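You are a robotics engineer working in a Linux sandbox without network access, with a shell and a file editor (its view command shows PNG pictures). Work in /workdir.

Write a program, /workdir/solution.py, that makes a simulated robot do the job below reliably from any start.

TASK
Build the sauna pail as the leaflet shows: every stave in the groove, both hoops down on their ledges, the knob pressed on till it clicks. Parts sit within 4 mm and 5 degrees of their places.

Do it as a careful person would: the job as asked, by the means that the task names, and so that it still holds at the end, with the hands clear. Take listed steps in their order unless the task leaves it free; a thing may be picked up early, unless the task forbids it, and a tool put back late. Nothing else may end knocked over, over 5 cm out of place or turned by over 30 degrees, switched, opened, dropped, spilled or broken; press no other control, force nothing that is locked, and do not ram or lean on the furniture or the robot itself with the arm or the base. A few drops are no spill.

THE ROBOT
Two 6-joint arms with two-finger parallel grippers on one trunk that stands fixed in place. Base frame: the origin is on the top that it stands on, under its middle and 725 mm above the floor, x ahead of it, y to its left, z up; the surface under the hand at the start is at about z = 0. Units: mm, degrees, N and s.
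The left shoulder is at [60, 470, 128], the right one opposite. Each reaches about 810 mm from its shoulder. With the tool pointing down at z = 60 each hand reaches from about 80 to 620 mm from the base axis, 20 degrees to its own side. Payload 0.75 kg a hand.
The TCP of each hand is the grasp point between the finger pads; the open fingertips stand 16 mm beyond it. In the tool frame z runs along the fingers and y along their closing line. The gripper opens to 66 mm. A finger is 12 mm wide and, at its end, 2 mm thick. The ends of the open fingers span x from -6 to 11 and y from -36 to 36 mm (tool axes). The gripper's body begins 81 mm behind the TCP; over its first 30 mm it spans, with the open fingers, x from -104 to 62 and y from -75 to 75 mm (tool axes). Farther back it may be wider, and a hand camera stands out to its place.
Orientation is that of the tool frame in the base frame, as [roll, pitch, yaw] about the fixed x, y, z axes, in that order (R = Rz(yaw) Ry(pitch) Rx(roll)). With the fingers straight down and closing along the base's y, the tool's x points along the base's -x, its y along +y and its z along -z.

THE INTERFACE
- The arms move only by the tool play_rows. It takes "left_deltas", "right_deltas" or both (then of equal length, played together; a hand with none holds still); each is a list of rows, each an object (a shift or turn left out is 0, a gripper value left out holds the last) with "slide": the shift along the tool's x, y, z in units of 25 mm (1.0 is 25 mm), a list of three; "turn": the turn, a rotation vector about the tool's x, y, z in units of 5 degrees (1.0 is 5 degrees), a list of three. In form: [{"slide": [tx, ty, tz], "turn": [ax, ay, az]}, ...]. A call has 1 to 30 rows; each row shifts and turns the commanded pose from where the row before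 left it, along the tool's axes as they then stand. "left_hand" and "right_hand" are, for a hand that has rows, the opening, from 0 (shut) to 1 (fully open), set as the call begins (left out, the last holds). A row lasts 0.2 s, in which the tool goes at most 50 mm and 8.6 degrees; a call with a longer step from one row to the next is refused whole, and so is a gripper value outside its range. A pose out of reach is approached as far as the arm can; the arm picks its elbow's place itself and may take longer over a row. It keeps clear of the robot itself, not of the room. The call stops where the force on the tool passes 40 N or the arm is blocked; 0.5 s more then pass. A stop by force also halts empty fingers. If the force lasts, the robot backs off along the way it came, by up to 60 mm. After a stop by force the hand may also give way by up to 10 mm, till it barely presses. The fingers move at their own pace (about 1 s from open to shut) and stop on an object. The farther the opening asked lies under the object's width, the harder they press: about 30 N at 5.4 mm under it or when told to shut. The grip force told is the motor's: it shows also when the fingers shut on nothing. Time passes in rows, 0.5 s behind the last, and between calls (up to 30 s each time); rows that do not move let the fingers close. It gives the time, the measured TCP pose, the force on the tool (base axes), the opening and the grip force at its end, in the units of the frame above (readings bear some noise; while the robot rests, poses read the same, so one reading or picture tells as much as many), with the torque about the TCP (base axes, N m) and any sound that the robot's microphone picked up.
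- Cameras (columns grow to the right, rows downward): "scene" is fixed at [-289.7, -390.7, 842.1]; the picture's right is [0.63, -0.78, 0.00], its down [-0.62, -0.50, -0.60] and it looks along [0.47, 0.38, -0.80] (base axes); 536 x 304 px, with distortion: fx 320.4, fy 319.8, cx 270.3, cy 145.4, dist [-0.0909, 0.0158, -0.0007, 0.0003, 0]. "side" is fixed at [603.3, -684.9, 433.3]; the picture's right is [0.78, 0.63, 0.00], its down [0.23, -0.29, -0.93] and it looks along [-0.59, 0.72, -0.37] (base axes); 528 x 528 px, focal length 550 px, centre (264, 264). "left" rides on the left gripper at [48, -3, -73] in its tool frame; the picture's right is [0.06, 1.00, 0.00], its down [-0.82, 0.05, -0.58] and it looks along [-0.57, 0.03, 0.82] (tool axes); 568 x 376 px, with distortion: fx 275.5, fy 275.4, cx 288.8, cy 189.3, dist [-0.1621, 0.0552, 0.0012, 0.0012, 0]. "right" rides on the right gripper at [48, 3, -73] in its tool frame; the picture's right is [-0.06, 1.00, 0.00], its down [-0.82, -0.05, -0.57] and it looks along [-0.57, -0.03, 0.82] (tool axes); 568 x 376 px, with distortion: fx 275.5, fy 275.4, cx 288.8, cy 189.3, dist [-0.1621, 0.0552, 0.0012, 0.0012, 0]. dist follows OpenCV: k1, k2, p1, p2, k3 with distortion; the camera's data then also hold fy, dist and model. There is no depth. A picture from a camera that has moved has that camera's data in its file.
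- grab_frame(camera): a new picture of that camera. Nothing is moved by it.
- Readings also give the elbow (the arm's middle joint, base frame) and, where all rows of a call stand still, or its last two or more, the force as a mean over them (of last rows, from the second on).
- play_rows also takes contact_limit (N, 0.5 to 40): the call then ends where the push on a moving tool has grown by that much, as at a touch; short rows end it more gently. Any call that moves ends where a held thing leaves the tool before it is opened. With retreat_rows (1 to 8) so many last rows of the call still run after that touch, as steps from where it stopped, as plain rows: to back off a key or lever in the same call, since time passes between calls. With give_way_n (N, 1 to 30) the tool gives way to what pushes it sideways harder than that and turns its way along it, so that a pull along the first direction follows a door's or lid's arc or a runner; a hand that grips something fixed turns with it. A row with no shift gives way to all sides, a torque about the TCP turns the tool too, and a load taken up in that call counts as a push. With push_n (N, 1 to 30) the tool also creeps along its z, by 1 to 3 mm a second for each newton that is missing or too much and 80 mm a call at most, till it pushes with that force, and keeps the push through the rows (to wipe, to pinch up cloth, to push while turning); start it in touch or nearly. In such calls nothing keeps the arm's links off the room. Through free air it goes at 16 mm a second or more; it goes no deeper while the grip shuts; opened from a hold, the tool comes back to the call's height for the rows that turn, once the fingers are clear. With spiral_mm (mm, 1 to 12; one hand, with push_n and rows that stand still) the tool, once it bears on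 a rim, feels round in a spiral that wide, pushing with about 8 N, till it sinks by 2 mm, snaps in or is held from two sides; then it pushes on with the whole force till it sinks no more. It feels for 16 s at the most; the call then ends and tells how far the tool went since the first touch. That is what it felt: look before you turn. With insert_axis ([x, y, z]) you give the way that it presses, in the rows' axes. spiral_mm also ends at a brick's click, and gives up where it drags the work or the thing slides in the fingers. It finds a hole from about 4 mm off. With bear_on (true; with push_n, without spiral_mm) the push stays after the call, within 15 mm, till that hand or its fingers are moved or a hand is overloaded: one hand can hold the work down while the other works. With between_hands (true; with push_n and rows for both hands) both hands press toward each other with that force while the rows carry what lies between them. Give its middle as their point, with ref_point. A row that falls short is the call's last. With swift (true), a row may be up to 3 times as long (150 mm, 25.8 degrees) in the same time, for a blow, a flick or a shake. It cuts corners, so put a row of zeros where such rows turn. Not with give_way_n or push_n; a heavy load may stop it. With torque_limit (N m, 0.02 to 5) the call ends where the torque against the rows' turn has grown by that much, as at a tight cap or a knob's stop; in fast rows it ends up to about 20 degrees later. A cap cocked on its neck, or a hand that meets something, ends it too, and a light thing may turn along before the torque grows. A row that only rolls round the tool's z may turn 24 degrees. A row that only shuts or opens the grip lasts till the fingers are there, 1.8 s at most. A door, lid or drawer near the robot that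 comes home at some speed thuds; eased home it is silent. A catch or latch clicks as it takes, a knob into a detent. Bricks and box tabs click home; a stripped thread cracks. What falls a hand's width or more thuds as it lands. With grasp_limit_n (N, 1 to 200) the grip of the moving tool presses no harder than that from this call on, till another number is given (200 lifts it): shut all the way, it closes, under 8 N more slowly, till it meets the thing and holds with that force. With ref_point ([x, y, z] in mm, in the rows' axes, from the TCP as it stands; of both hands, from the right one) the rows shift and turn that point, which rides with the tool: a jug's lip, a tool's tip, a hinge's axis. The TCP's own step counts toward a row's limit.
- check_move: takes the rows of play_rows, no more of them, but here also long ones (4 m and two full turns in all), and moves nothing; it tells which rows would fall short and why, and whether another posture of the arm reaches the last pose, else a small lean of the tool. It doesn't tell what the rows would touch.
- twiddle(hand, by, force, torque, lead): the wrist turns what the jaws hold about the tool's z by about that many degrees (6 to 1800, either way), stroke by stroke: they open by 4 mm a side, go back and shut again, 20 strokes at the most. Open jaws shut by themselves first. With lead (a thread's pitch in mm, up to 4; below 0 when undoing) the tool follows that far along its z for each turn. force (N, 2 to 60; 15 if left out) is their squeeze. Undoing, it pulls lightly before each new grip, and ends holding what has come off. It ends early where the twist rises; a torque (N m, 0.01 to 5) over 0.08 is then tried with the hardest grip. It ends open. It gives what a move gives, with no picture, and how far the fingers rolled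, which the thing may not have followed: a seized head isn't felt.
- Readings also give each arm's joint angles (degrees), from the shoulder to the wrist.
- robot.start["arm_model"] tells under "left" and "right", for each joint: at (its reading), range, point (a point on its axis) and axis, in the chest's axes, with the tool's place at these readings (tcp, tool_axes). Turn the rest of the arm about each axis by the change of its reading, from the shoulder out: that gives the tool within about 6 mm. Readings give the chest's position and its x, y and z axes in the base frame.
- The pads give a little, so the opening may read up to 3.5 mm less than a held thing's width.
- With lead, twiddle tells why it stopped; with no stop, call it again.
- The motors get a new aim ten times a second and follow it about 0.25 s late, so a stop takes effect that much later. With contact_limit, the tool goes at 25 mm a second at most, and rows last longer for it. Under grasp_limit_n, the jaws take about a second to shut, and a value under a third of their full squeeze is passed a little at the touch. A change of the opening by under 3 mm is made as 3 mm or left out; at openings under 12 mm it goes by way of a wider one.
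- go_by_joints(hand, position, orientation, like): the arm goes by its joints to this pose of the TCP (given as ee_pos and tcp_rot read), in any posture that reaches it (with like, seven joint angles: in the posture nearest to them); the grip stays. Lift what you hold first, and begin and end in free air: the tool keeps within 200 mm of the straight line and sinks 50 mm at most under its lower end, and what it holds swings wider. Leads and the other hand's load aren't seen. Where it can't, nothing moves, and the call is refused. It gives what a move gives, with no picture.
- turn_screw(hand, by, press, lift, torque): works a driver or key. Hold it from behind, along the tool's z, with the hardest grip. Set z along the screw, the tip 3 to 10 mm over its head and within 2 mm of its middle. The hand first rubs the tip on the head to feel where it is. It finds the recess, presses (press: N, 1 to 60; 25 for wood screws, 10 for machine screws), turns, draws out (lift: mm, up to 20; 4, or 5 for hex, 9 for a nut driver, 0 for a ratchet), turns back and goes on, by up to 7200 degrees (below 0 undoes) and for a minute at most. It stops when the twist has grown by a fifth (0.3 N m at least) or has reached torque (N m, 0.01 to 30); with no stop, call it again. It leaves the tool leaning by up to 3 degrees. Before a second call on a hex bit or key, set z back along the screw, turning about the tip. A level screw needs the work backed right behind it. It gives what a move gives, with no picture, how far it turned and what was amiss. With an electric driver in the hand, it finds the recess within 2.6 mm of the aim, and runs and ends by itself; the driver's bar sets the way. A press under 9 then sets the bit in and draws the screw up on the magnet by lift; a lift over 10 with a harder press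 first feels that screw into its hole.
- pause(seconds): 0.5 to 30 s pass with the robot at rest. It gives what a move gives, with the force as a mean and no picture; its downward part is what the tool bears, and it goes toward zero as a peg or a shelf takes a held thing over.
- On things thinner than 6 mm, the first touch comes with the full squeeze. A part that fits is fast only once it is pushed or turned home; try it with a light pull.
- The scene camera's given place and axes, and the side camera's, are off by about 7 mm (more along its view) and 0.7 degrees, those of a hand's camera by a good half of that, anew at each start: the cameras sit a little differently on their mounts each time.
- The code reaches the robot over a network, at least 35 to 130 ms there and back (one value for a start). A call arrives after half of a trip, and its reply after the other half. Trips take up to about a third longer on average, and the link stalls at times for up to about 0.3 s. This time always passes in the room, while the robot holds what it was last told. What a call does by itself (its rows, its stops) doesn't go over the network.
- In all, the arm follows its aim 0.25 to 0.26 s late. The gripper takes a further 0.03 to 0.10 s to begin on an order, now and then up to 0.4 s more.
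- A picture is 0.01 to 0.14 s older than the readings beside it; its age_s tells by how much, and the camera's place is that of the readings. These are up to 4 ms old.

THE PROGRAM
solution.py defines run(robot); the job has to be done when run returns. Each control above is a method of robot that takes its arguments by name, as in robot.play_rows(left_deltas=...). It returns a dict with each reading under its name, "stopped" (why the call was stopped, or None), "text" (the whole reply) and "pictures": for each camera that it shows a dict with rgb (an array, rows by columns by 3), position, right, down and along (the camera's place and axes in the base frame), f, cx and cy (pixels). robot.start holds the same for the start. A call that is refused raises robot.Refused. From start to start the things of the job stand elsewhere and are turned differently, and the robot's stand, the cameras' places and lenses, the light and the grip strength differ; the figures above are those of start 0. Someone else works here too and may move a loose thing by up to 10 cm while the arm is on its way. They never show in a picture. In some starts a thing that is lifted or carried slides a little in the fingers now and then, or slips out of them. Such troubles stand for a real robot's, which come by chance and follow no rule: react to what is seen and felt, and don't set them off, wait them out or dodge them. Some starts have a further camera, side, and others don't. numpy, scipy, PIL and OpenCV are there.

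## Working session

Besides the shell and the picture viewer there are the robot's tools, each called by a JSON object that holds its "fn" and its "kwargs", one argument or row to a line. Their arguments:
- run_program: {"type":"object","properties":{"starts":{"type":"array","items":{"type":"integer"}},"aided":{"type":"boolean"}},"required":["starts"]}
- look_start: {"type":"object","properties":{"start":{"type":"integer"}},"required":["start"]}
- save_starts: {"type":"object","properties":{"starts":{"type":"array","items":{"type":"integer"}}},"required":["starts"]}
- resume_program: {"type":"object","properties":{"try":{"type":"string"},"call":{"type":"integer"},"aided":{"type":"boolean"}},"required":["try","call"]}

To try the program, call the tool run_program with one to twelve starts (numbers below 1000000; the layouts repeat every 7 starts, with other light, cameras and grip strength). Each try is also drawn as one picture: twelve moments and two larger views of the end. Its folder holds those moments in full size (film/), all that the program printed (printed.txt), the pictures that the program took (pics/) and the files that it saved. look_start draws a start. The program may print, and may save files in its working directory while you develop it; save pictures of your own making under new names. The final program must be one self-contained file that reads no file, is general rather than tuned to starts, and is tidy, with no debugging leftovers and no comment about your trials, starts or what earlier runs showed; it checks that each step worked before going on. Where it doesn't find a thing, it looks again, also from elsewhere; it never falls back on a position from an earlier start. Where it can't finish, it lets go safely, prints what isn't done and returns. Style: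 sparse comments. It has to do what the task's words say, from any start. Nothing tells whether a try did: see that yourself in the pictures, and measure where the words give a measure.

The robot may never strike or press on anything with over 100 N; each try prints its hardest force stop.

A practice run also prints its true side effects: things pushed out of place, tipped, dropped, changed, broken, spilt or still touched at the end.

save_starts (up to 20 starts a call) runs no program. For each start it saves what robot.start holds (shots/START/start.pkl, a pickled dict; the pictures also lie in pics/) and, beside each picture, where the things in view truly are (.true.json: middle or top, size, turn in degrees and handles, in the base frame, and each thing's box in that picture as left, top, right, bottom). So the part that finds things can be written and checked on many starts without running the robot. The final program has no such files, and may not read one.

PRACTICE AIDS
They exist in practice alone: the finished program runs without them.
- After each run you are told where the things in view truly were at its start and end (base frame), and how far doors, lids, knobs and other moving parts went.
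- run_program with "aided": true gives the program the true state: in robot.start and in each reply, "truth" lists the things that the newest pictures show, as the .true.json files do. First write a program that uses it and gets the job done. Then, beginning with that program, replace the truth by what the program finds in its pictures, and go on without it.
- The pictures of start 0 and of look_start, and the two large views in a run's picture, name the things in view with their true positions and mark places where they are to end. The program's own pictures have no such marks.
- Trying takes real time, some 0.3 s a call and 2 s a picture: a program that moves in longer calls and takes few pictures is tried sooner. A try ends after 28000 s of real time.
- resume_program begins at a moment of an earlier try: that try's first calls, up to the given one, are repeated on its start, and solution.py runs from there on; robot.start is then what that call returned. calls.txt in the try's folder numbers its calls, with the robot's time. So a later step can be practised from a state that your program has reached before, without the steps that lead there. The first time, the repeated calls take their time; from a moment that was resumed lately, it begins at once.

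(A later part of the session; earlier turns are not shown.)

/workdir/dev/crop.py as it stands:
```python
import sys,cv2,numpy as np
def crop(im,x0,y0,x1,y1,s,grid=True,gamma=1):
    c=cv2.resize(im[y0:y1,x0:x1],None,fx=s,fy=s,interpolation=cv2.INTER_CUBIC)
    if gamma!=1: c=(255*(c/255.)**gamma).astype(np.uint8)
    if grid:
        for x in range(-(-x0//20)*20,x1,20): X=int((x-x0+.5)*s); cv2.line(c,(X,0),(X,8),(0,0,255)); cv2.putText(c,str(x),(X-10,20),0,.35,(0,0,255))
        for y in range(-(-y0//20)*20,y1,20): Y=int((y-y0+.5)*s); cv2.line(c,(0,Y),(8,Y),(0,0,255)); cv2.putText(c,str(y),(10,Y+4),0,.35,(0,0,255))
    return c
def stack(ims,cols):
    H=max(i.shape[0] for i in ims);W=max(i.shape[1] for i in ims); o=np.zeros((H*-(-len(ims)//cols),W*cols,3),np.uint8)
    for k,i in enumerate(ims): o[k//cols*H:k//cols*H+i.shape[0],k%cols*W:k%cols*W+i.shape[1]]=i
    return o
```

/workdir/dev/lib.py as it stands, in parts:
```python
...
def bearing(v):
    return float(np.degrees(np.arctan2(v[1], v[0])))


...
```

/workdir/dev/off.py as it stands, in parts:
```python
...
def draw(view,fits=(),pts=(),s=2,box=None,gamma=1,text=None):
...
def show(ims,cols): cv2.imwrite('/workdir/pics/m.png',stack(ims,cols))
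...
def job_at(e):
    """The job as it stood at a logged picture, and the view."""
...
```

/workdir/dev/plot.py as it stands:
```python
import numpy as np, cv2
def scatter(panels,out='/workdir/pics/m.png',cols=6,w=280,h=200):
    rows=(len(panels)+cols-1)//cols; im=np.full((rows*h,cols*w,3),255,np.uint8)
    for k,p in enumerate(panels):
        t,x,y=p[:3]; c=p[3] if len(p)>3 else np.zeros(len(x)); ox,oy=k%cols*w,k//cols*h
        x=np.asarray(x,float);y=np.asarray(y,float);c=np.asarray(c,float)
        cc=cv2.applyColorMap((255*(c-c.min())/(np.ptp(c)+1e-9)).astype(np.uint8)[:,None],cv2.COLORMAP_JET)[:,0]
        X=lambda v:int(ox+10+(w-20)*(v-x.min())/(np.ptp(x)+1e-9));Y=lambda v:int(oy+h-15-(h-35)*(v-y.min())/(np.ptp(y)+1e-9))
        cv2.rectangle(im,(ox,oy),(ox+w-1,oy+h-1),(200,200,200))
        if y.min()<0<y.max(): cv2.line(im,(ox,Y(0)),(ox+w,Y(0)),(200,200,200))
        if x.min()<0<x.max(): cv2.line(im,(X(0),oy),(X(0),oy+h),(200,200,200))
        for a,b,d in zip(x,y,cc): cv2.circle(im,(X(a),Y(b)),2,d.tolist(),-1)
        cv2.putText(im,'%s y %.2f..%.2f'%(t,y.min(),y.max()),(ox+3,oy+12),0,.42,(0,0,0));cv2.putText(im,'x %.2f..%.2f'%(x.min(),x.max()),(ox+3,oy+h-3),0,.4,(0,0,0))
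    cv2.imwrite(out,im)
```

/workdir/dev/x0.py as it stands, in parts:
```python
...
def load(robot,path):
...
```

```bash
cd /workdir/dev; cat src/60_hoops.py src/70_knob.py src/90_run.py; cat b.sh build.py
```

```text
    # ------------------------------------------------------------ hoops

    def watch(self, arm, height):
        """Brings a free hand to where its camera overlooks the pail."""
        axes = leaning(90 * arm.side, 33, -90 * arm.side)
        goal = self.vantage(arm, at_height(self.pail, height).p, axes, 290 + (125 - height) / 2, 14)
        arm.line(goal, step=30, rest=2, opening=FULL_OPEN)

    def see_wall(self, view, others=()):
        """The pail's pose from the tops of its staves."""
        pose = level(self.pail, RIM_Z)
        for span in (0, 40):
            if span:
                pose = slid(view, WALL, pose, span, others, turns=(-6, -3, 0, 3, 6))
            fit = Fit(view, [WALL], pose, (4, 4, 2, .4, .4, 1.5), others, reaches=(6, 4, 2.5, 1.5))
            note('   wall', fit.share, fit.count, fit.pose(vec(0, 0, TOP_Z - RIM_Z)), turn_of(fit.pose.R), '+-', fit.doubt((0, 0, 102)))  #DBG
            if fit.share > .6 and fit.count > 35:
                return fit.pose
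        raise Trouble('the pail was not found')

    def hoop_on_pail(self, hoop):
        """The hoop's pose if it lies round the staves. Each hand sees how high the side that faces it is."""
        tilts, points = range(-14, 15, 2), []
        moves = combined(z=np.arange(FLOOR_Z + hoop.ledge, TOP_Z + 6, 2.5) - 100, roll=tilts, pitch=tilts)
        for arm in self.arms:
            self.watch(arm, 95)
        for arm in self.arms:
            view = arm.look()
            self.pail = self.see_wall(view)
            guess = standing(*self.pail(vec(0, 0, 100 - RIM_Z)), 0)
            fit = refit(view, hoop, guess, vec(0, 0, 0), moves, (1.5, 1.5, 6, 3, 3, .01), [(WALL, self.pail)])
            note('   on pail', fit.share, fit.count, fit.pose.p - self.pail.p + (0, 0, RIM_Z), 'tilt', fit.pose.R[:2, 2] * 57.3, '+-', fit.doubt())  #DBG
            if fit.share < .45:
                return None
            near = fit.pose(np.array([hoop.radius * heading(a * arm.side) for a in (55, 125)]))
            points += list(near - self.pail(vec(0, 0, TOP_Z - RIM_Z)) + TOP_Z * UP)
        points = np.array(points)
        (dx, dy, z), miss = np.linalg.lstsq(np.c_[points[:, :2], np.ones(4)], points[:, 2], rcond=None)[:2]
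        note('   both', z, np.degrees(dx), np.degrees(dy), miss ** .5)  #DBG
        return Pose((*self.pail.p[:2], z), rot_of(np.degrees(np.arctan([dy, -dx, 0])))) if miss < 25 else None

    def find_hoop(self, arm, hoop):
        hiding = [(BULK, self.pail)]
        expected = vec(self.pail_at_first.p[0] - 135, self.pail_at_first.p[1] + 240 * arm.side, 0)
        spotted, score = spot_hoop(self.scene(), hoop, expected, 260, hiding)
        note('scene hoop', spotted, score)  #DBG
        for middle in (spotted, expected, expected + (120, 0, 0), expected + (0, 100 * arm.side, 0)):
            goals = (self.vantage(arm, middle, leaning(0, tilt, 0), 290, 14) for tilt in range(10, 60, 5))
            goal = next((goal for goal in goals if not self.strain(arm, goal)), None)
            if goal:
                arm.line(at_height(goal, 250), goal, step=30, rest=2, opening=FULL_OPEN)
                fit = fit_hoop(arm.look(), hoop, middle, 130, hiding)
                if fit:
                    return fit.pose.p
        raise Trouble(f'the {hoop.name} was not found')

    def plan_hoop(self, arm, hoop, middle):
        """The hoop turned so that its x points to where it is pinched, the grip, and that bearing over the pail."""
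        options = []
        for side, tilt in itertools.product((1, -1), range(0, 46, 5)):
            grip = Pose(hoop.pinch + (3 + tilt / 12) * UP, leaning(90 * side, tilt, 90 * side - 180)) @ Pose(-TIP)
            pick = min((self.strain(arm, *(standing(*middle[:2], z, a) @ grip for z in (0, 70))) + abs(a) / 10, a)
                       for a in range(-150, 151, 10))
            put = min((self.strain(arm, *(standing(*self.pail.p[:2], z, a * arm.side) @ grip for z in (132, 230)))
                       + abs(a - 90) / 3, a * arm.side) for a in range(60, 131, 10))
            options.append((pick[0] + put[0] + tilt, side, tilt, standing(*middle[:2], 0, pick[1]), grip, put[1]))
        best = min(options, key=lambda option: option[0])
        note('== hoop', best[:3], bearing(best[3].R[:, 0]), best[5])  #DBG
        return best[3:]

    def take_hoop(self, arm, hoop, pose, grip):
        arm.line((pose @ grip).shifted(140 * UP), (pose @ grip).shifted(55 * UP), step=25, opening=26, rest=2)
        view = arm.look()
        fit = max((Fit(view, [shape], pose, (3, 1.5, 1, .3, .3, .01), reaches=(12, 7, 4, 2))
                   for shape in (hoop, hoop.tinted(NOT_GREEN))), key=lambda fit: fit.share)
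        note('   near', fit.share, fit.count, fit.total, fit.pose.p - pose.p)  #DBG
        if fit.share < .22:
            raise Trouble(f'the {hoop.name} is not where it was')
        pose = level(fit.pose, 0)
        arm.lower(pose @ grip, TIP, (20, 11, 4))
        arm.inch((pose @ grip).shifted(4 * UP), TIP, -4 * UP, .8)
        note('   tip', arm.pose(TIP))  #DBG
        arm.grasp(hoop, level(arm.pose @ grip.inv(), 0), 1, 6)
        arm.line(arm.pose.shifted(25 * UP), arm.pose.shifted(45 * UP), step=6, rest=2)
        fit = refit(arm.look(), hoop, arm.held, hoop.pinch + 10 * UP, HOOP_SLIPS, (.3, 1, 2, 2, 2, .3))
        sunk = (arm.held.inv() @ fit.pose)(hoop.pinch)[2]
        note('   lifted', fit.share, fit.count, sunk, turn_of(arm.held.R.T @ fit.pose.R))  #DBG
        if fit.share > .6:
            arm.load.pose = arm.pose.inv() @ fit.pose
            if sunk < -5:
                raise Trouble(f'the {hoop.name} has slid in the fingers')

    def set_hoop(self, arm, hoop, towards):
        eye = self.other(arm)

        def tool(z, far, tilt, wide=0.):
            """With the hoop shifted away from the hand, tilted down that way, and held wide of the handle."""
            place = self.pail(vec(wide, 0, z - RIM_Z)) - far * heading(towards)
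            return arm.holding_at(Pose(place, rot_z(towards) @ rot_y(-tilt)))

        def see_hoop():
            """From the other hand, whose view is tied to this one's by the pail, and its depth by the pinch."""
            view = eye.look()
            view.pose = self.pail @ seen_from_aside.inv() @ view.pose
            fit = refit(view, hoop, arm.held, hoop.pinch + 10 * UP, HOOP_SLIPS, (2, 2, 3, 2, 2, 1), [(WALL, self.pail)])
            sight, across = fit.pose.p - view.pose.p, arm.pose.R[:, 1]
            pose = fit.pose.shifted(sight * ((arm.pose(TIP) - fit.pose(hoop.pinch + 10 * UP)) @ across) / (sight @ across))
            note('   hoop', fit.share, fit.count, rot_z(-towards) @ (pose.p - self.pail(vec(0, 0, TOP_Z - RIM_Z))), 'tilt', turn_of(rot_z(-towards) @ pose.R), 'slid', (pose.p - fit.pose.p) @ unit(sight), 'moved', (arm.held.inv() @ pose)(hoop.pinch) - hoop.pinch)  #DBG
            if fit.share > .45:
                arm.load.pose = arm.pose.inv() @ pose

        start = arm.held
        arm.line(*map(arm.holding_at, (at_height(start, 90), standing(170, 270 * arm.side, 228, 30 * arm.side))),
                 tool(228, -35, 0), step=20, rest=2)
        self.pail = self.see_wall(arm.look(), [(hoop, arm.held)])
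        arm.line(tool(228, 0, 0, 15), tool(185, 0, 0, 15), step=15, rest=2)
        self.watch(eye, 125)
        seen_from_aside = self.see_wall(eye.look(), [(hoop, arm.held)])
        see_hoop()
        pull = max(0., 3.4 - (hoop.radius - HOOP_WALL - STAVE_STEPS[-1][2]))
        arm.line(tool(162, 2, 4, 5), step=10)
        for extra in (0, 0, 1.5, -1):
            arm.line(tool(149, 2.5, 4, 1), step=6, rest=2)
            see_hoop()
            middle = arm.load.pose.p
            arm.lower(tool(135, 2.5, 4), middle, (6, 3, 0))
            arm.line(tool(134.5, -pull - extra, 4), step=2, rest=2)
            goal = tool(130.5, -pull - extra, 2.5)
            arm.line(goal, step=3, rest=2)
            left = self.pail.inv()(goal(TIP))[2] + RIM_Z - TOP_Z  # till the inner fingertip is level with the staves
            arm.inch(goal, TIP, -np.clip(left + .5, 1, 7) * UP, .7)
            see_hoop()
            edge = self.pail.inv()(arm.held(np.array([hoop.radius * heading(a) for a in range(-90, 91, 15)])))[:, 2]
            note('   edge', edge + RIM_Z - TOP_Z, 'tip', self.pail.inv()(arm.pose(TIP))[2] + RIM_Z - TOP_Z)  #DBG
            if edge.max() + RIM_Z < TOP_Z - .8:
                break
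            arm.line(tool(136, 0, 4), step=4)
        arm.grip(14)
        arm.line(arm.pose.shifted(90 * UP))

    def ease_hoop(self, hoop, pose):
        """Levels a hoop that hangs askew: draws its high side outward and down."""
        high = bearing(-pose.R[:, 2])
        pose = Pose(pose.p, pose.R @ rot_z(-bearing(pose.R[:, 0])))
        options = []
        for arm, a, side, tilt in itertools.product(self.arms, range(-50, 51, 10), (1, -1), range(0, 41, 5)):
            top = pose(rot_z(high + a) @ hoop.pinch + HOOP_HEIGHT * UP)
            tool = Pose(top, rot_z(high + a) @ leaning(90 * side, tilt, 90 * side - 180)) @ Pose(-TIP)
            handle = abs(wrap(high + a - bearing(self.pail.R[:, 0]))) < 32
            options.append((self.strain(arm, tool, tool.shifted(40 * UP)) + abs(a) + tilt / 2 + 500 * handle, arm, tool, high + a))
        _, arm, tool, towards = min(options, key=lambda option: option[0])
        note('== ease', arm.name, high, towards, tool(TIP))  #DBG
        self.park(self.other(arm))
        arm.line(arm.within_reach(at_height(tool, 250), arm.shoulder), opening=20, rest=2)
        before, self.pail = self.pail, self.see_wall(arm.look(), [(hoop, pose)])
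        tool = tool.shifted(self.pail.p - before.p)
        arm.line(at_height(tool, max(tool.p[2], TOP_Z) + 40))
        if tool(TIP)[2] > TOP_Z + 14:
            arm.lower(tool, TIP, (6, -3, -10))
            arm.grip(0)
            edge = Pose(self.pail(vec(0, 0, TOP_Z - RIM_Z + HOOP_HEIGHT - 10)) + (hoop.pinch[0] + 2.5) * heading(towards), tool.R)
            arm.line((edge @ Pose(-TIP)).shifted(UP), step=3)
            arm.line((edge @ Pose(-TIP)).shifted(-8 * UP), step=3)
            arm.grip(14)
        else:
            arm.grip(0)
            arm.lower(tool.shifted(3 * heading(towards)), TIP, (max(TOP_Z - tool(TIP)[2], 0) + 8, 8, 4))
            arm.press(tool(TIP)[2] + 4 - (FLOOR_Z + hoop.ledge + HOOP_HEIGHT), 8, drift=.3 * heading(towards))
            arm.line(arm.pose.shifted(8 * heading(towards) + 3 * UP), step=4)
        arm.line(at_height(arm.pose, TOP_Z + 70))
        self.park(arm)

    def move_hoop(self, arm, hoop):
        pose = self.hoop_on_pail(hoop) if hoop in self.carried else None
        if not pose:
            self.let_go()
            pose, grip, towards = self.plan_hoop(arm, hoop, self.find_hoop(arm, hoop))
            self.take_hoop(arm, hoop, pose, grip)
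            self.carried.add(hoop)
            self.set_hoop(arm, hoop, towards)
            pose = self.hoop_on_pail(hoop)
        for _ in range(4):
            if not pose:
                raise Trouble(f'the {hoop.name} is not seen on the pail')
            if pose.p[2] < FLOOR_Z + hoop.ledge + 4 and slant(pose) < 3.5:
                return self.let_go()
            save(self, 'askew', pose=pose)  #DBG
            self.ease_hoop(hoop, pose)
            pose = self.hoop_on_pail(hoop)
        raise Trouble(f'the {hoop.name} does not go down on its ledge')


    # ------------------------------------------------------------ knob

    def plan_knob(self, middle):
        """The arm and the tool's pose to take the knob with."""
        options = []
        for arm, towards, tilt in itertools.product(self.arms, range(-90, 91, 5), range(28, 66, 2)):
            tool = Pose((*middle[:2], 14), leaning(towards, tilt, towards - 180)) @ Pose((-3, 0, -7))
            options.append((self.strain(arm, tool, tool.shifted(40 * UP), tool @ Pose((0, 0, -30))) + tilt, arm, tool))
        cost, arm, tool = min(options, key=lambda option: option[0])
        note('== knob', cost, arm.name, bearing(-tool.R[:, 2]), 180 - slant(tool), arm.slack(tool), self.room(tool))  #DBG
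        return arm, tool

    def find_knob(self):
        hiding = [(BULK, self.pail)]
        expected = self.pail_at_first.p + (-170, -100, 0)
        spotted, score = spot_knob(self.scene(), expected, 260, hiding)
        note('scene knob', spotted, score)  #DBG
        for middle in (spotted, expected, expected + (50, -130, 0), expected + (170, -90, 0), expected + (0, 220, 0)):
            middle = middle * (1, 1, 0)
            arm = self.left if middle[1] > 0 else self.right
            goals = (self.vantage(arm, middle, leaning(towards * arm.side, tilt, towards * arm.side - 180), 210, 14)
                     for tilt in range(10, 60, 3) for towards in (35, 60, 90))
            goal = next((goal for goal in goals if not self.strain(arm, goal)), None)
            if goal:
                self.park(self.other(arm))
                arm.line(arm.within_reach(at_height(arm.pose, 250), goal.p), at_height(goal, 250), goal,
                         step=30, rest=2, opening=50)
                fit = fit_knob(arm.look(), middle, 110, hiding)
                if fit:
                    return arm, level(fit.pose, 0)
        raise Trouble('the knob was not found')

    def take_knob(self):
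        finder, pose = self.find_knob()
        arm, tool = self.plan_knob(pose.p)
        grip, near = pose.inv() @ tool, (tool @ Pose((0, 0, -15))).shifted(30 * UP)
        if arm is not finder:
            self.park(finder)
            arm.line(at_height(near, 250), step=30, opening=50)
        arm.line(near, step=15, rest=2)
        fit = Fit(arm.look(), [KNOB], pose, (3, 3, 1.5, .3, .3, .01), reaches=(12, 7, 3, 2))
        note('   near', fit.share, fit.count, fit.pose.p - pose.p, '+-', fit.doubt())  #DBG
        if fit.share < .5:
            raise Trouble('the knob is not where it was')
        pose = level(fit.pose, fit.pose.p[2])
        arm.lower(pose @ grip, vec(3, 0, 7), (20, 13, 6, 0))
        arm.grasp(KNOB, pose, 22, 36)
        arm.load.pose = arm.load.pose.shifted(-arm.load.pose(vec(0, 0, 14)) * (0, 1, 0))
        arm.line(arm.pose.shifted(40 * UP), step=8)
        return arm

    def set_knob(self, arm):
        peg = nominal = level(self.pail, RIM_Z) @ slot(0) @ Pose((PEG_X, 0, PEG_Z))

        def tool(height, aside=(0, 0, 0)):
            yaw = 125 * arm.side - bearing(peg.R[:, 0]) - bearing(-arm.load.pose.R[2])
            return arm.holding_at(peg @ Pose(height * UP + aside, rot_z(yaw)))

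        def seen():
            view = arm.look()
            knob = refit(view, KNOB, arm.held, vec(0, 0, 14), KNOB_SLIPS, (1, 1, 1.5, 1.5, 1.5, .01))
            note('   knob', knob.share, knob.count, (arm.held.inv() @ knob.pose).p, turn_of(arm.held.R.T @ knob.pose.R), '+-', knob.doubt())  #DBG
            if knob.share > .5:
                arm.load.pose = arm.pose.inv() @ knob.pose
            top = refit(view, PEG, nominal, vec(0, 0, 0), PEG_SHIFTS, (3, 3, .7, .4, .4, 1.2), [(KNOB, arm.held)])
            note('   peg', top.share, top.count, (nominal.inv() @ top.pose).p, '+-', top.doubt(), 'rel', top.pose.inv()(arm.held.p))  #DBG
            return top.pose if top.share > .4 else peg

        arm.line(arm.pose.shifted(vec(40, 60 * arm.side, 190)), tool(45), tool(24), step=20, rest=2)
        peg = seen()
        for along, across in ((0, 0), (0, 0), (1.8, 0), (-1.8, 0), (0, 1.5), (0, -1.5), (3.5, 0), (-3.5, 0)):
            arm.line(tool(16), step=6, rest=2)
            peg = seen()
            aside = rot_z(bearing(peg.inv()(arm.pose(arm.mount.p)))) @ vec(along, across, 0)
            arm.lower(tool(0, aside), arm.load.pose.p, (9, 6, 3))
            arm.inch(tool(3, aside), arm.load.pose.p, -5 * UP)
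            arm.inch(tool(-2, aside), arm.load.pose.p, -4 * UP, .2)
            depth = -peg.inv()(arm.held.p)[2]
            note('   depth', depth)  #DBG
            if depth > 3.5:
                break
            arm.line(tool(4), step=4)
        else:
            raise Trouble('the knob does not go on the peg')
        arm.inch(arm.pose, TIP, -max(10 - depth, 1) * UP)
        arm.grip(50)
        self.knob = peg.shifted((NECK_Z - PEG_Z + 1) * UP)
        arm.line(arm.pose.shifted(45 * UP), step=10, rest=2)

    def press_knob(self, arm):
        axes = leaning(125 * arm.side, 28, 125 * arm.side - 180)
        tool = Pose(self.knob(KNOB_HEIGHT * UP), axes) @ Pose(-TIP)
        arm.line(arm.within_reach(at_height(arm.pose, max(arm.pose.p[2], 260)), tool.p), tool.shifted(25 * UP), rest=2, opening=50)
        fit = Fit(arm.look(), [KNOB], self.knob, (2, 2, 1.5, .5, .5, .01), reaches=(10, 6, 3, 1.5))
        note('   on peg', fit.share, fit.count, fit.pose.p - self.knob.p)  #DBG
        if fit.share < .45:
            self.knob = None
            raise Trouble('the knob is not seen on the peg')
        tool = tool.shifted(fit.pose.p - self.knob.p)
        arm.grip(0)
        arm.lower(tool, TIP, (10, 6, 2.5))
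        arm.press(10, 33, step=4)
        arm.line(tool.shifted(4 * UP), step=4)
        arm.line(tool.shifted(35 * UP), step=10)
        if not arm.clicked:
            raise Trouble('the knob did not click')

    def move_knob(self):
        if not self.knob:
            self.presser = self.take_knob()
            self.set_knob(self.presser)
            save(self, 'peg', knob=self.knob)  #DBG
        self.press_knob(self.presser)

    # ------------------------------------------------------------ the whole job

    def get_ready(self):
        self.attempt(self.calibrate)
        for arm in self.arms:
            self.attempt(self.find_rack, arm)
            self.park(arm)
        self.attempt(self.move_pail)

    def steps(self):
        left, right = self.arms
        return [('finding the bottom', self.get_ready),
                ('the handle stave', lambda: self.stave(left, 0)),
                ('the left staves', lambda: self.staves(left, (1, 2, 3, 4, 5))),
                ('the right staves', lambda: self.staves(right, (6, 7, 11, 10, 8, 9))),
                ('the copper hoop', lambda: self.attempt(self.move_hoop, left, COPPER_HOOP)),
                ('the black hoop', lambda: self.attempt(self.move_hoop, right, BLACK_HOOP)),
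                ('the knob', lambda: self.attempt(self.move_knob))]


def run(robot):
    job = Job(robot)
    steps = job.steps()
    try:
        while steps:
            steps[0][1]()
            save(job, 'step%d' % (8 - len(steps)))  #DBG
            steps.pop(0)
        print('The pail is built.')
    except (Trouble, robot.Refused) as trouble:
        print(f'Stopped, as {trouble}. Not done: {", ".join(name for name, _ in steps)}.')
        note('STOPPED', trouble)  #DBG
    try:
        job.let_go()
    except (Trouble, robot.Refused) as trouble:
        print(f'The hands may not be clear, as {trouble}.')
#!/bin/sh
cd /workdir; python3 dev/build.py dev/x0.py "$@"
import sys,glob,re
final='final' in sys.argv
extra=[a for a in sys.argv[1:] if a.endswith('.py')]
files=[f for f in sorted(glob.glob('/workdir/dev/src/*.py')) ]
s=''.join(open(f).read() for f in files)
open('/workdir/dev/lib.py','w').write(s)
s+=''.join(open(f).read() for f in extra)
if final:
    s=''.join(l for l in s.splitlines(True) if not l.rstrip().endswith('#DBG'))
    s=re.sub(r'\n{4,}','\n\n\n',s)
else:
    s+='''

_run = run
def run(robot):
    import traceback
    class Counted:
        def __getattr__(self, k):
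            a = getattr(robot, k)
            if k in ('start', 'Refused'): return a
            def f(**kw):
                r = a(**kw); CALLS[0] += 1
                if 'truth' in r: LOG.append(dict(kind='truth', truth=r['truth']))
                heard = [l for l in r['text'].split('\\n') if any(w in l for w in ('sound', 'heard', 'click', 'thud', 'microphone'))]
                if heard: note('   ~~', heard)
                return r
            return f
    try:
        _run(Counted())
    except Exception:
        traceback.print_exc(); note(traceback.format_exc())
    finally:
        pickle.dump(LOG, open('log.pkl', 'wb')); open('notes.txt', 'w').write('\\n'.join(NOTES) + '\\n')
'''
open('/workdir/solution.py','w').write(s)
```

```bash
cd /workdir; ls runs | tail -15; ls runs/037* | head -30; cat dev/off.py | head -80; cat dev/rep.py; cat dev/x0.py
```

```text
035_start20
035_start7
035_start8
035_start9
036_start12
037_start21
037_start22
037_start23
037_start24
037_start25
037_start26
037_start27
037_start28
037_start29
037_start30
runs/037_start21:
calls.txt
film
film.png
log.pkl
notes.txt
pics
printed.txt
solution.py
state_1.pkl
state_10.pkl
state_11.pkl
state_2.pkl
state_3.pkl
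state_4.pkl
state_5.pkl
state_6.pkl
state_7.pkl
state_8.pkl
state_9.pkl
state_peg.pkl
state_step1.pkl
state_step2.pkl
state_step3.pkl
state_step4.pkl
state_step5.pkl
state_step6.pkl
state_step7.pkl

runs/037_start22:
import sys,pickle; sys.path.insert(0,'/workdir/dev')
from lib import *
import lib
from crop import stack
from plot import scatter
class Fake:
    def __init__(s,n): s.start=pickle.load(open('/workdir/shots/%d/start.pkl'%n,'rb'))
    def grab_frame(s,camera): return {'pictures':{camera:s.next}}
def flush(): print('\n'.join(NOTES)); NOTES.clear()
def draw(view,fits=(),pts=(),s=2,box=None,gamma=1,text=None):
    im=cv2.resize(view.rgb,None,fx=s,fy=s,interpolation=cv2.INTER_CUBIC).clip(0,255); im=(255*(im/255)**gamma).astype(np.uint8)[...,::-1].copy()
    dot=lambda u,c:cv2.circle(im,tuple(((u+.5)*s-.5).round().astype(int).tolist()),1,c,-1)
    for f in fits:
        for o in f.outlines:
            if o.view.rgb is not view.rgb: continue
            for u,m,w in zip(view.project(f.pose(o.points)),o.misses(f.pose),o.weight): dot(u,(255,0,0) if w<.15 else (0,255,0) if abs(m)<.8 else (0,0,255))
    for P in pts:
        for u in view.project(P):
            if view.inside(u,-1): dot(u,(255,0,255))
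    if box is not None: im=im[int(box[1]*s):int(box[3]*s),int(box[0]*s):int(box[2]*s)].copy()
    if text: cv2.putText(im,text,(3,12),0,.45,(0,255,255))
    return im
def show(ims,cols): cv2.imwrite('/workdir/pics/m.png',stack(ims,cols))
def view_of(e):
    v=View(e['pic'])
    if 'pose' in e:
        v.pose=Pose(*e['pose']); v.tool=v.pose@Pose(*e['mount']).inv(); v.q=e['q']
        v.fingers=[(FINGERS[s],v.tool@Pose((0,s*e['width']/2,0))) for s in (1,-1)]
    return v
exec(open('/workdir/dev/x0.py').read())
def things(T): return T['things'] if isinstance(T,dict) else T
def job_at(e):
    """The job as it stood at a logged picture, and the view."""
    J=Job(Fake(0)); d=e['job']; P=lambda p:p and Pose(*p); sh=lambda n:HANDLE if n=='h' else STAVE
    J.pail,J.pail_at_first,J.knob=P(d['pail']),P(d['first']),P(d['knob']); J.placed={k:(sh(n),P(p)) for k,(n,p) in d['placed'].items()}
    for a in J.arms:
        if a.name in d['racks']: J.racks[a]=P(d['racks'][a.name])
        J.racked[a]=[(sh(n),P(p)) for n,p in d['racked'][a.name]]; a.q=a.inverse(P(d['tool'][a.name]))
        h=d['held'][a.name]
        if h: a.load=Load(BY_NAME[h[0]],a.pose.inv()@P(h[1]),None,0)
    return J,getattr(J,e['h']),view_of(e)
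def notes_of(run,pattern):
    import re,glob
    for r in sorted(glob.glob('/workdir/runs/%s*'%run)):
        L=pickle.load(open(r+'/log.pkl','rb')); k=None
        for l in open(r+'/notes.txt').read().split('\n'):
            if l.startswith('=='): k=l.split()[2] if 'slot' in l else l.split()[1]
            if l.startswith('   pic'): n=int(l.split()[1])
            if re.search(pattern,l): yield r.split('start')[1],k,n,L,re.sub(r'\s+',' ',l)
"""rep.py RUN: digest of the notes of each try of a run"""
import sys,glob,re
for d in sorted(glob.glob('/workdir/runs/%s_*'%sys.argv[1]),key=lambda d:int(d.split('start')[1])):
    try: N=open(d+'/notes.txt').read().split('\n')
    except Exception: print(d,'no notes'); continue
    print('#',d[14:],'|',open(d+'/printed.txt').read().strip().split('\n')[-1][:100])
    out=[]; cur=None
    for l in N:
        w=l.split()
        if l.startswith('== slot'): cur=['%s:t%s'%(w[2],w[7])]; out.append(cur)
        elif l.startswith('=='): cur=[w[1]]; out.append(cur)
        elif cur is None: pass
        elif l.startswith('   depth'):
            if not 21.5<float(w[1])<27: cur.append('d%.0f'%float(w[1]))
        elif l.startswith('   in hand'):
            v=[float(x) for x in re.findall(r'-?\d+\.?\d*(?:e-?\d+)?',l)]
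            if v[0]<.55 or max(abs(x) for x in v[2:5])>3.5: cur.append('[%.2f y%.0f z%.0f]'%(v[0],v[3],v[4]))
        elif l.startswith('   placed') and (float(w[2])<.6 and int(w[3])>20): cur.append('p%s=%s'%(w[1],w[2]))
        elif l.startswith('   pail') and float(w[1])<.55: cur.append('P%s/%s'%(w[1],w[2]))
        elif l.startswith('   on pail'): cur.append('on'+w[2][1:])
        elif l.startswith('   both'): cur.append('z%.0f t%.0f'%(float(w[1]),(float(w[2])**2+float(w[3])**2)**.5))
        elif l.startswith('   wall') and float(w[1])<.68: cur.append('W%s/%s'%(w[1],w[2]))
        elif l.startswith('   near') and float(w[1])<.45: cur.append('N'+w[1])
        elif l.startswith('   edge'): cur.append('e%.1f'%max(float(x) for x in re.findall(r'-?\d+\.?\d*',l.split('tip')[0])))
        elif l.startswith('   lifted'): cur.append('s%.0f'%float(w[3]))
        elif l.startswith('   ~~'): cur.append(l.split('heard:')[-1].strip(" ]'"))
        elif 'TROUBLE' in l or 'STOPPED' in l: cur.append('<'+' '.join(w[1:])+'>')
        elif l.startswith('   !!'): cur.append('!'+('lim' if 'limits' in l else 'reach' if 'reach' in l else 'left' if 'left the' in l else 'stop'))
    pre=[l.strip()[:90] for l in N[:next((i for i,l in enumerate(N) if l.startswith('== slot')),len(N))] if l.startswith(('calib 1','drag','   !!','   TROUBLE'))]
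    pre=[p for p in pre if not p.startswith(('calib','drag'))]+['%d drags'%sum(p.startswith('drag') for p in pre)]
    print('  ',' ; '.join(pre),'|',' | '.join(' '.join(c) for c in out if len(c)>1))


def save(J,tag,**extra):
    P=lambda p:(p.p,p.R); nm=lambda s:'h' if s is HANDLE else 's'
    d=dict(racks={a.name:P(p) for a,p in J.racks.items()},pail=P(J.pail),first=P(J.pail_at_first),placed={k:(nm(s),P(p)) for k,(s,p) in J.placed.items()},racked={a.name:[(nm(s),P(p)) for s,p in v] for a,v in J.racked.items()},
      arms={a.name:dict(off=a.offsets,mount=P(a.mount),smount=P(a.stated_mount),cmd=P(a.command),opening=a.opening,load=a.load and (a.load.shape.name,P(a.load.pose),P(a.load.origin),a.load.width),reply={k:v for k,v in a.reply.items() if k not in('pictures','truth')}) for a in J.arms},calls=CALLS[0],
      start={k:v for k,v in getattr(J,'_start',J.robot.start).items() if k!='truth'},extra={k:P(v) if isinstance(v,Pose) else v for k,v in extra.items()})
    pickle.dump(d,open('state_%s.pkl'%tag,'wb')); note('saved',tag,'call',CALLS[0])

def load(robot,path):
    d=pickle.load(open(path,'rb')); sh=lambda n:HANDLE if n=='h' else STAVE
    class R0: start=d['start']
    J=Job(R0()); J._start=d['start']; J.extra={k:Pose(*v) if isinstance(v,tuple) else v for k,v in d.get('extra',{}).items()}; J.robot=robot; CALLS[0]=d['calls']
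    for a in J.arms:
        e=d['arms'][a.name]; a.robot=robot; a.offsets=e['off']; a.mount=Pose(*e['mount']); a.command=Pose(*e['cmd']); a.opening=e['opening']; a.read(e['reply'])
        J.racked[a]=[(sh(n),Pose(*p)) for n,p in d['racked'][a.name]]
        if e.get('load'): n,p,o,w=e['load']; a.load=Load(BY_NAME[n],Pose(*p),Pose(*o),w)
    J.racks={a:Pose(*d.get('racks',{'left':((277,193,12),np.eye(3)),'right':((291,-280,12),np.eye(3))})[a.name]) for a in J.arms if a.name in d.get('racks',('left','right'))}
    J.pail=Pose(*d['pail']); J.pail_at_first=Pose(*d.get('first',((205,-28,32),np.eye(3)))); J.placed={k:(sh(n),Pose(*p)) for k,(n,p) in d['placed'].items()}
    return J

_init=Job.__init__; _look=Arm.look
def __init__(self,robot):
    global JOB; _init(self,robot); JOB=self
def look(self):
    v=_look(self); J=JOB; P=lambda p:p and (p.p,p.R); nm=lambda s:'h' if s is HANDLE else 's'
    LOG[v.n]['job']=dict(pail=P(J.pail),first=P(J.pail_at_first),knob=P(J.knob),racks={a.name:P(p) for a,p in J.racks.items()},placed={k:(nm(s),P(p)) for k,(s,p) in J.placed.items()},racked={a.name:[(nm(s),P(p)) for s,p in x] for a,x in J.racked.items()},
        held={a.name:a.load and (a.load.shape.name,P(a.held)) for a in J.arms},tool={a.name:P(a.pose) for a in J.arms})
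    return v
Job.__init__=__init__; Arm.look=look
BY_NAME={s.name:s for s in (STAVE,HANDLE,KNOB,COPPER_HOOP,BLACK_HOOP)}
```

View /workdir/start0/pics/000_scene.png

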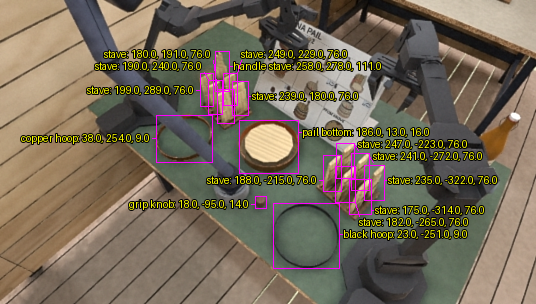

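```bash
cd /workdir; grep -n "saved 9" -A70 runs/037_start29/notes.txt | cut -c1-200 | head -120; cat runs/037_start29/printed.txt
```

```text
390:saved 9 call 384
391-saved step4 call 386
392-   scene 900
393-scene hoop [ 84.24 186.38   9.  ] 0.30345356
394-   pic 904 left call 389
395-   hoop copper hoop 0.3129872 0.93 167 [ 71.91 191.62  -3.93] [-0.07 -0.03  0.  ]
396-== hoop (0.0, 1, 0) 0.00 90
397-   pic 909 left call 391
398-   near 0.03 2 69 [-1.42 -0.06  0.01]
399-   TROUBLE the copper hoop is not where it was
400-   scene 919
401-scene hoop [110.24 134.38   9.  ] 0.28357053
402-   pic 923 left call 397
403-   hoop copper hoop 0.30523825 0.86 157 [ 96.95 137.64  -4.1 ] [-0.1  -0.01  0.  ]
404-== hoop (1.0, -1, 0) 10.00 90
405-   pic 928 left call 399
406-   near 0.51 35 69 [-0.4  -3.88  0.15]
407-     inch [-0. -0. -9.] -> [-0.37 -1.89  6.44] [-0.93 -0.25  0.18]
408-     inch [-0. -0. -7.] -> [-1.15 -2.89 10.52] [-1.46 -0.46  0.07]
409-   !! left ['stopped in row 2 (left hand): the force on the tool passed its limit at 54 N (the readings are from after the stop); the commanded pose is now the measured one']
410-     inch [-0. -0. -4.] -> [-2.44 -3.53 12.41] [-1.88 -0.62  0.02]
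411-   tip [183.02 145.91  15.41]
412-   width 2.40
413-   pic 944 left call 406
414-   lifted 0.73 27 0.88 [ 1.41 -8.58 -0.13]
415-   !! left ['stopped in row 5 (left hand): the held thing left the tool; the commanded pose is now the measured one']
416-   TROUBLE the copper hoop slipped out of the left hand
417-   pic 959 left call 413
418-   wall 0.78 181 [236.49 -16.3  133.89] [ 0.12  0.07 16.84] +- [0.14 0.39 0.26]
419-   on pail 0.30 60 [  1.97  -3.76 117.08] tilt [-0.92  0.05] +- [0.75 1.02 0.83]
420-   scene 971
421-scene hoop [136.24 136.38   9.  ] 0.20337796
422-   pic 975 left call 420
423-   hoop copper hoop 0.2748505 0.79 130 [114.2  132.62   1.32] [ 0.02 -0.05 -0.  ]
424-== hoop (1.0, -1, 0) 10.00 90
425-   pic 980 left call 422
426-   near 0.35 28 81 [-3.25  0.97 -0.42]
427-     inch [-0. -0. -9.] -> [ 1.9  -4.28 11.9 ] [-1.88 -1.09  0.32]
428-   !! left ['stopped in row 2 (left hand): the force on the tool passed its limit at 47 N (the readings are from after the stop); the commanded pose is now the measured one']
429-     inch [-0. -0. -7.] -> [ 2.   -4.65 19.02] [-2.3  -1.17  0.59]
430-   !! left ['stopped in row 3 (left hand): the force on the tool passed its limit at 47 N (the readings are from after the stop); the commanded pose is now the measured one']
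431-     inch [-0. -0. -4.] -> [ 2.2  -5.14 22.71] [-3.92 -2.11  0.98]
432-   tip [202.08 144.14  25.71]
433-   width 2.40
434-   pic 996 left call 429
435-   lifted 0.71 27 4.32 [ -5.99 -10.96   0.33]
436-   !! left ['stopped in row 5 (left hand): the held thing left the tool; the commanded pose is now the measured one']
437-   TROUBLE the copper hoop slipped out of the left hand
438-   pic 1011 left call 436
439-   wall 0.87 201 [236.57 -16.09 133.85] [ 0.15  0.03 17.11] +- [0.14 0.37 0.25]
440-   on pail 0.29 59 [  1.65  -3.83 122.75] tilt [-0.93  3.38] +- [0.73 1.03 1.04]
441-   scene 1023
442-scene hoop [170.24 144.38   9.  ] 0.19205594
443-   pic 1027 left call 443
444-   hoop copper hoop 0.19176877 0.46 64 [143.38 138.04   7.7 ] [ 0.02  0.01 -0.  ]
445-   pic 1032 left call 445
446-   hoop copper hoop 0.10262489 0.45 75 [143.9  137.91   0.89] [-0.05  0.1   0.  ]
447-   pic 1037 left call 447
448-   hoop copper hoop 0.096722364 0.43 48 [145.24 141.72   0.3 ] [ 0.02 -0.02  0.  ]
449-   pic 1042 left call 449
450-   hoop copper hoop 0.016914845 0.00 0 [  8.24 358.38   0.  ] [0. 0. 0.]
451-   TROUBLE the copper hoop was not found
452-STOPPED the copper hoop was not found
Trying again, as the copper hoop is not where it was.
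Trying again, as the copper hoop slipped out of the left hand.
Trying again, as the copper hoop slipped out of the left hand.
Stopped, as the copper hoop was not found. Not done: the copper hoop, the black hoop, the knob.
```

View /workdir/runs/037_start29/film.png

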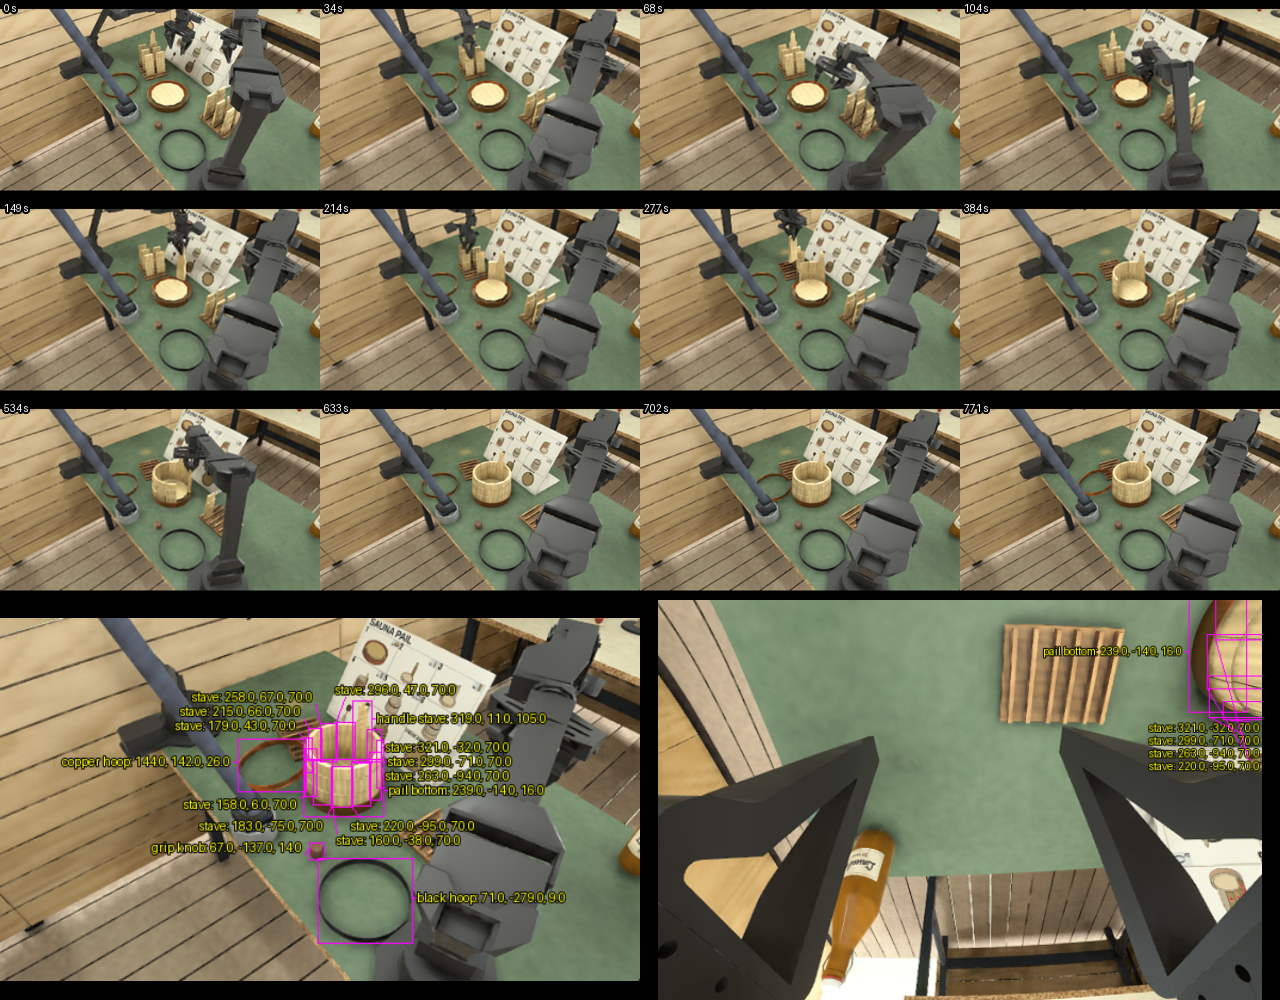

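```bash
cd /workdir/dev; ./b.sh; cat > t_rack.py <<'E'
from off import *
L=pickle.load(open('/workdir/runs/037_start29/log.pkl','rb'))
ims=[]
for n in (904,923,928,975,1027,1032):
    J,arm,v=job_at(L[n]); rack=J.racks[J.left]
    print(n,rack.p,bearing(rack.R[:,0]))
    def rect(hx,hy,z):
        t=np.linspace(-1,1,40)
        return rack(np.array([(a*hx,s*hy,z) for a in t for s in (1,-1)]+[(s*hx,a*hy,z) for a in t for s in (1,-1)]))
    ims.append(draw(v,pts=[rect(75,60,0)],s=1.3))
show(ims,2)
E
python3 t_rack.py
```

```text
904 [275.93 193.31  12.  ] -105.55054547480168
923 [275.93 193.31  12.  ] -105.55054547480168
928 [275.93 193.31  12.  ] -105.55054547480168
975 [275.93 193.31  12.  ] -105.55054547480168
1027 [275.93 193.31  12.  ] -105.55054547480168
1032 [275.93 193.31  12.  ] -105.55054547480168
```

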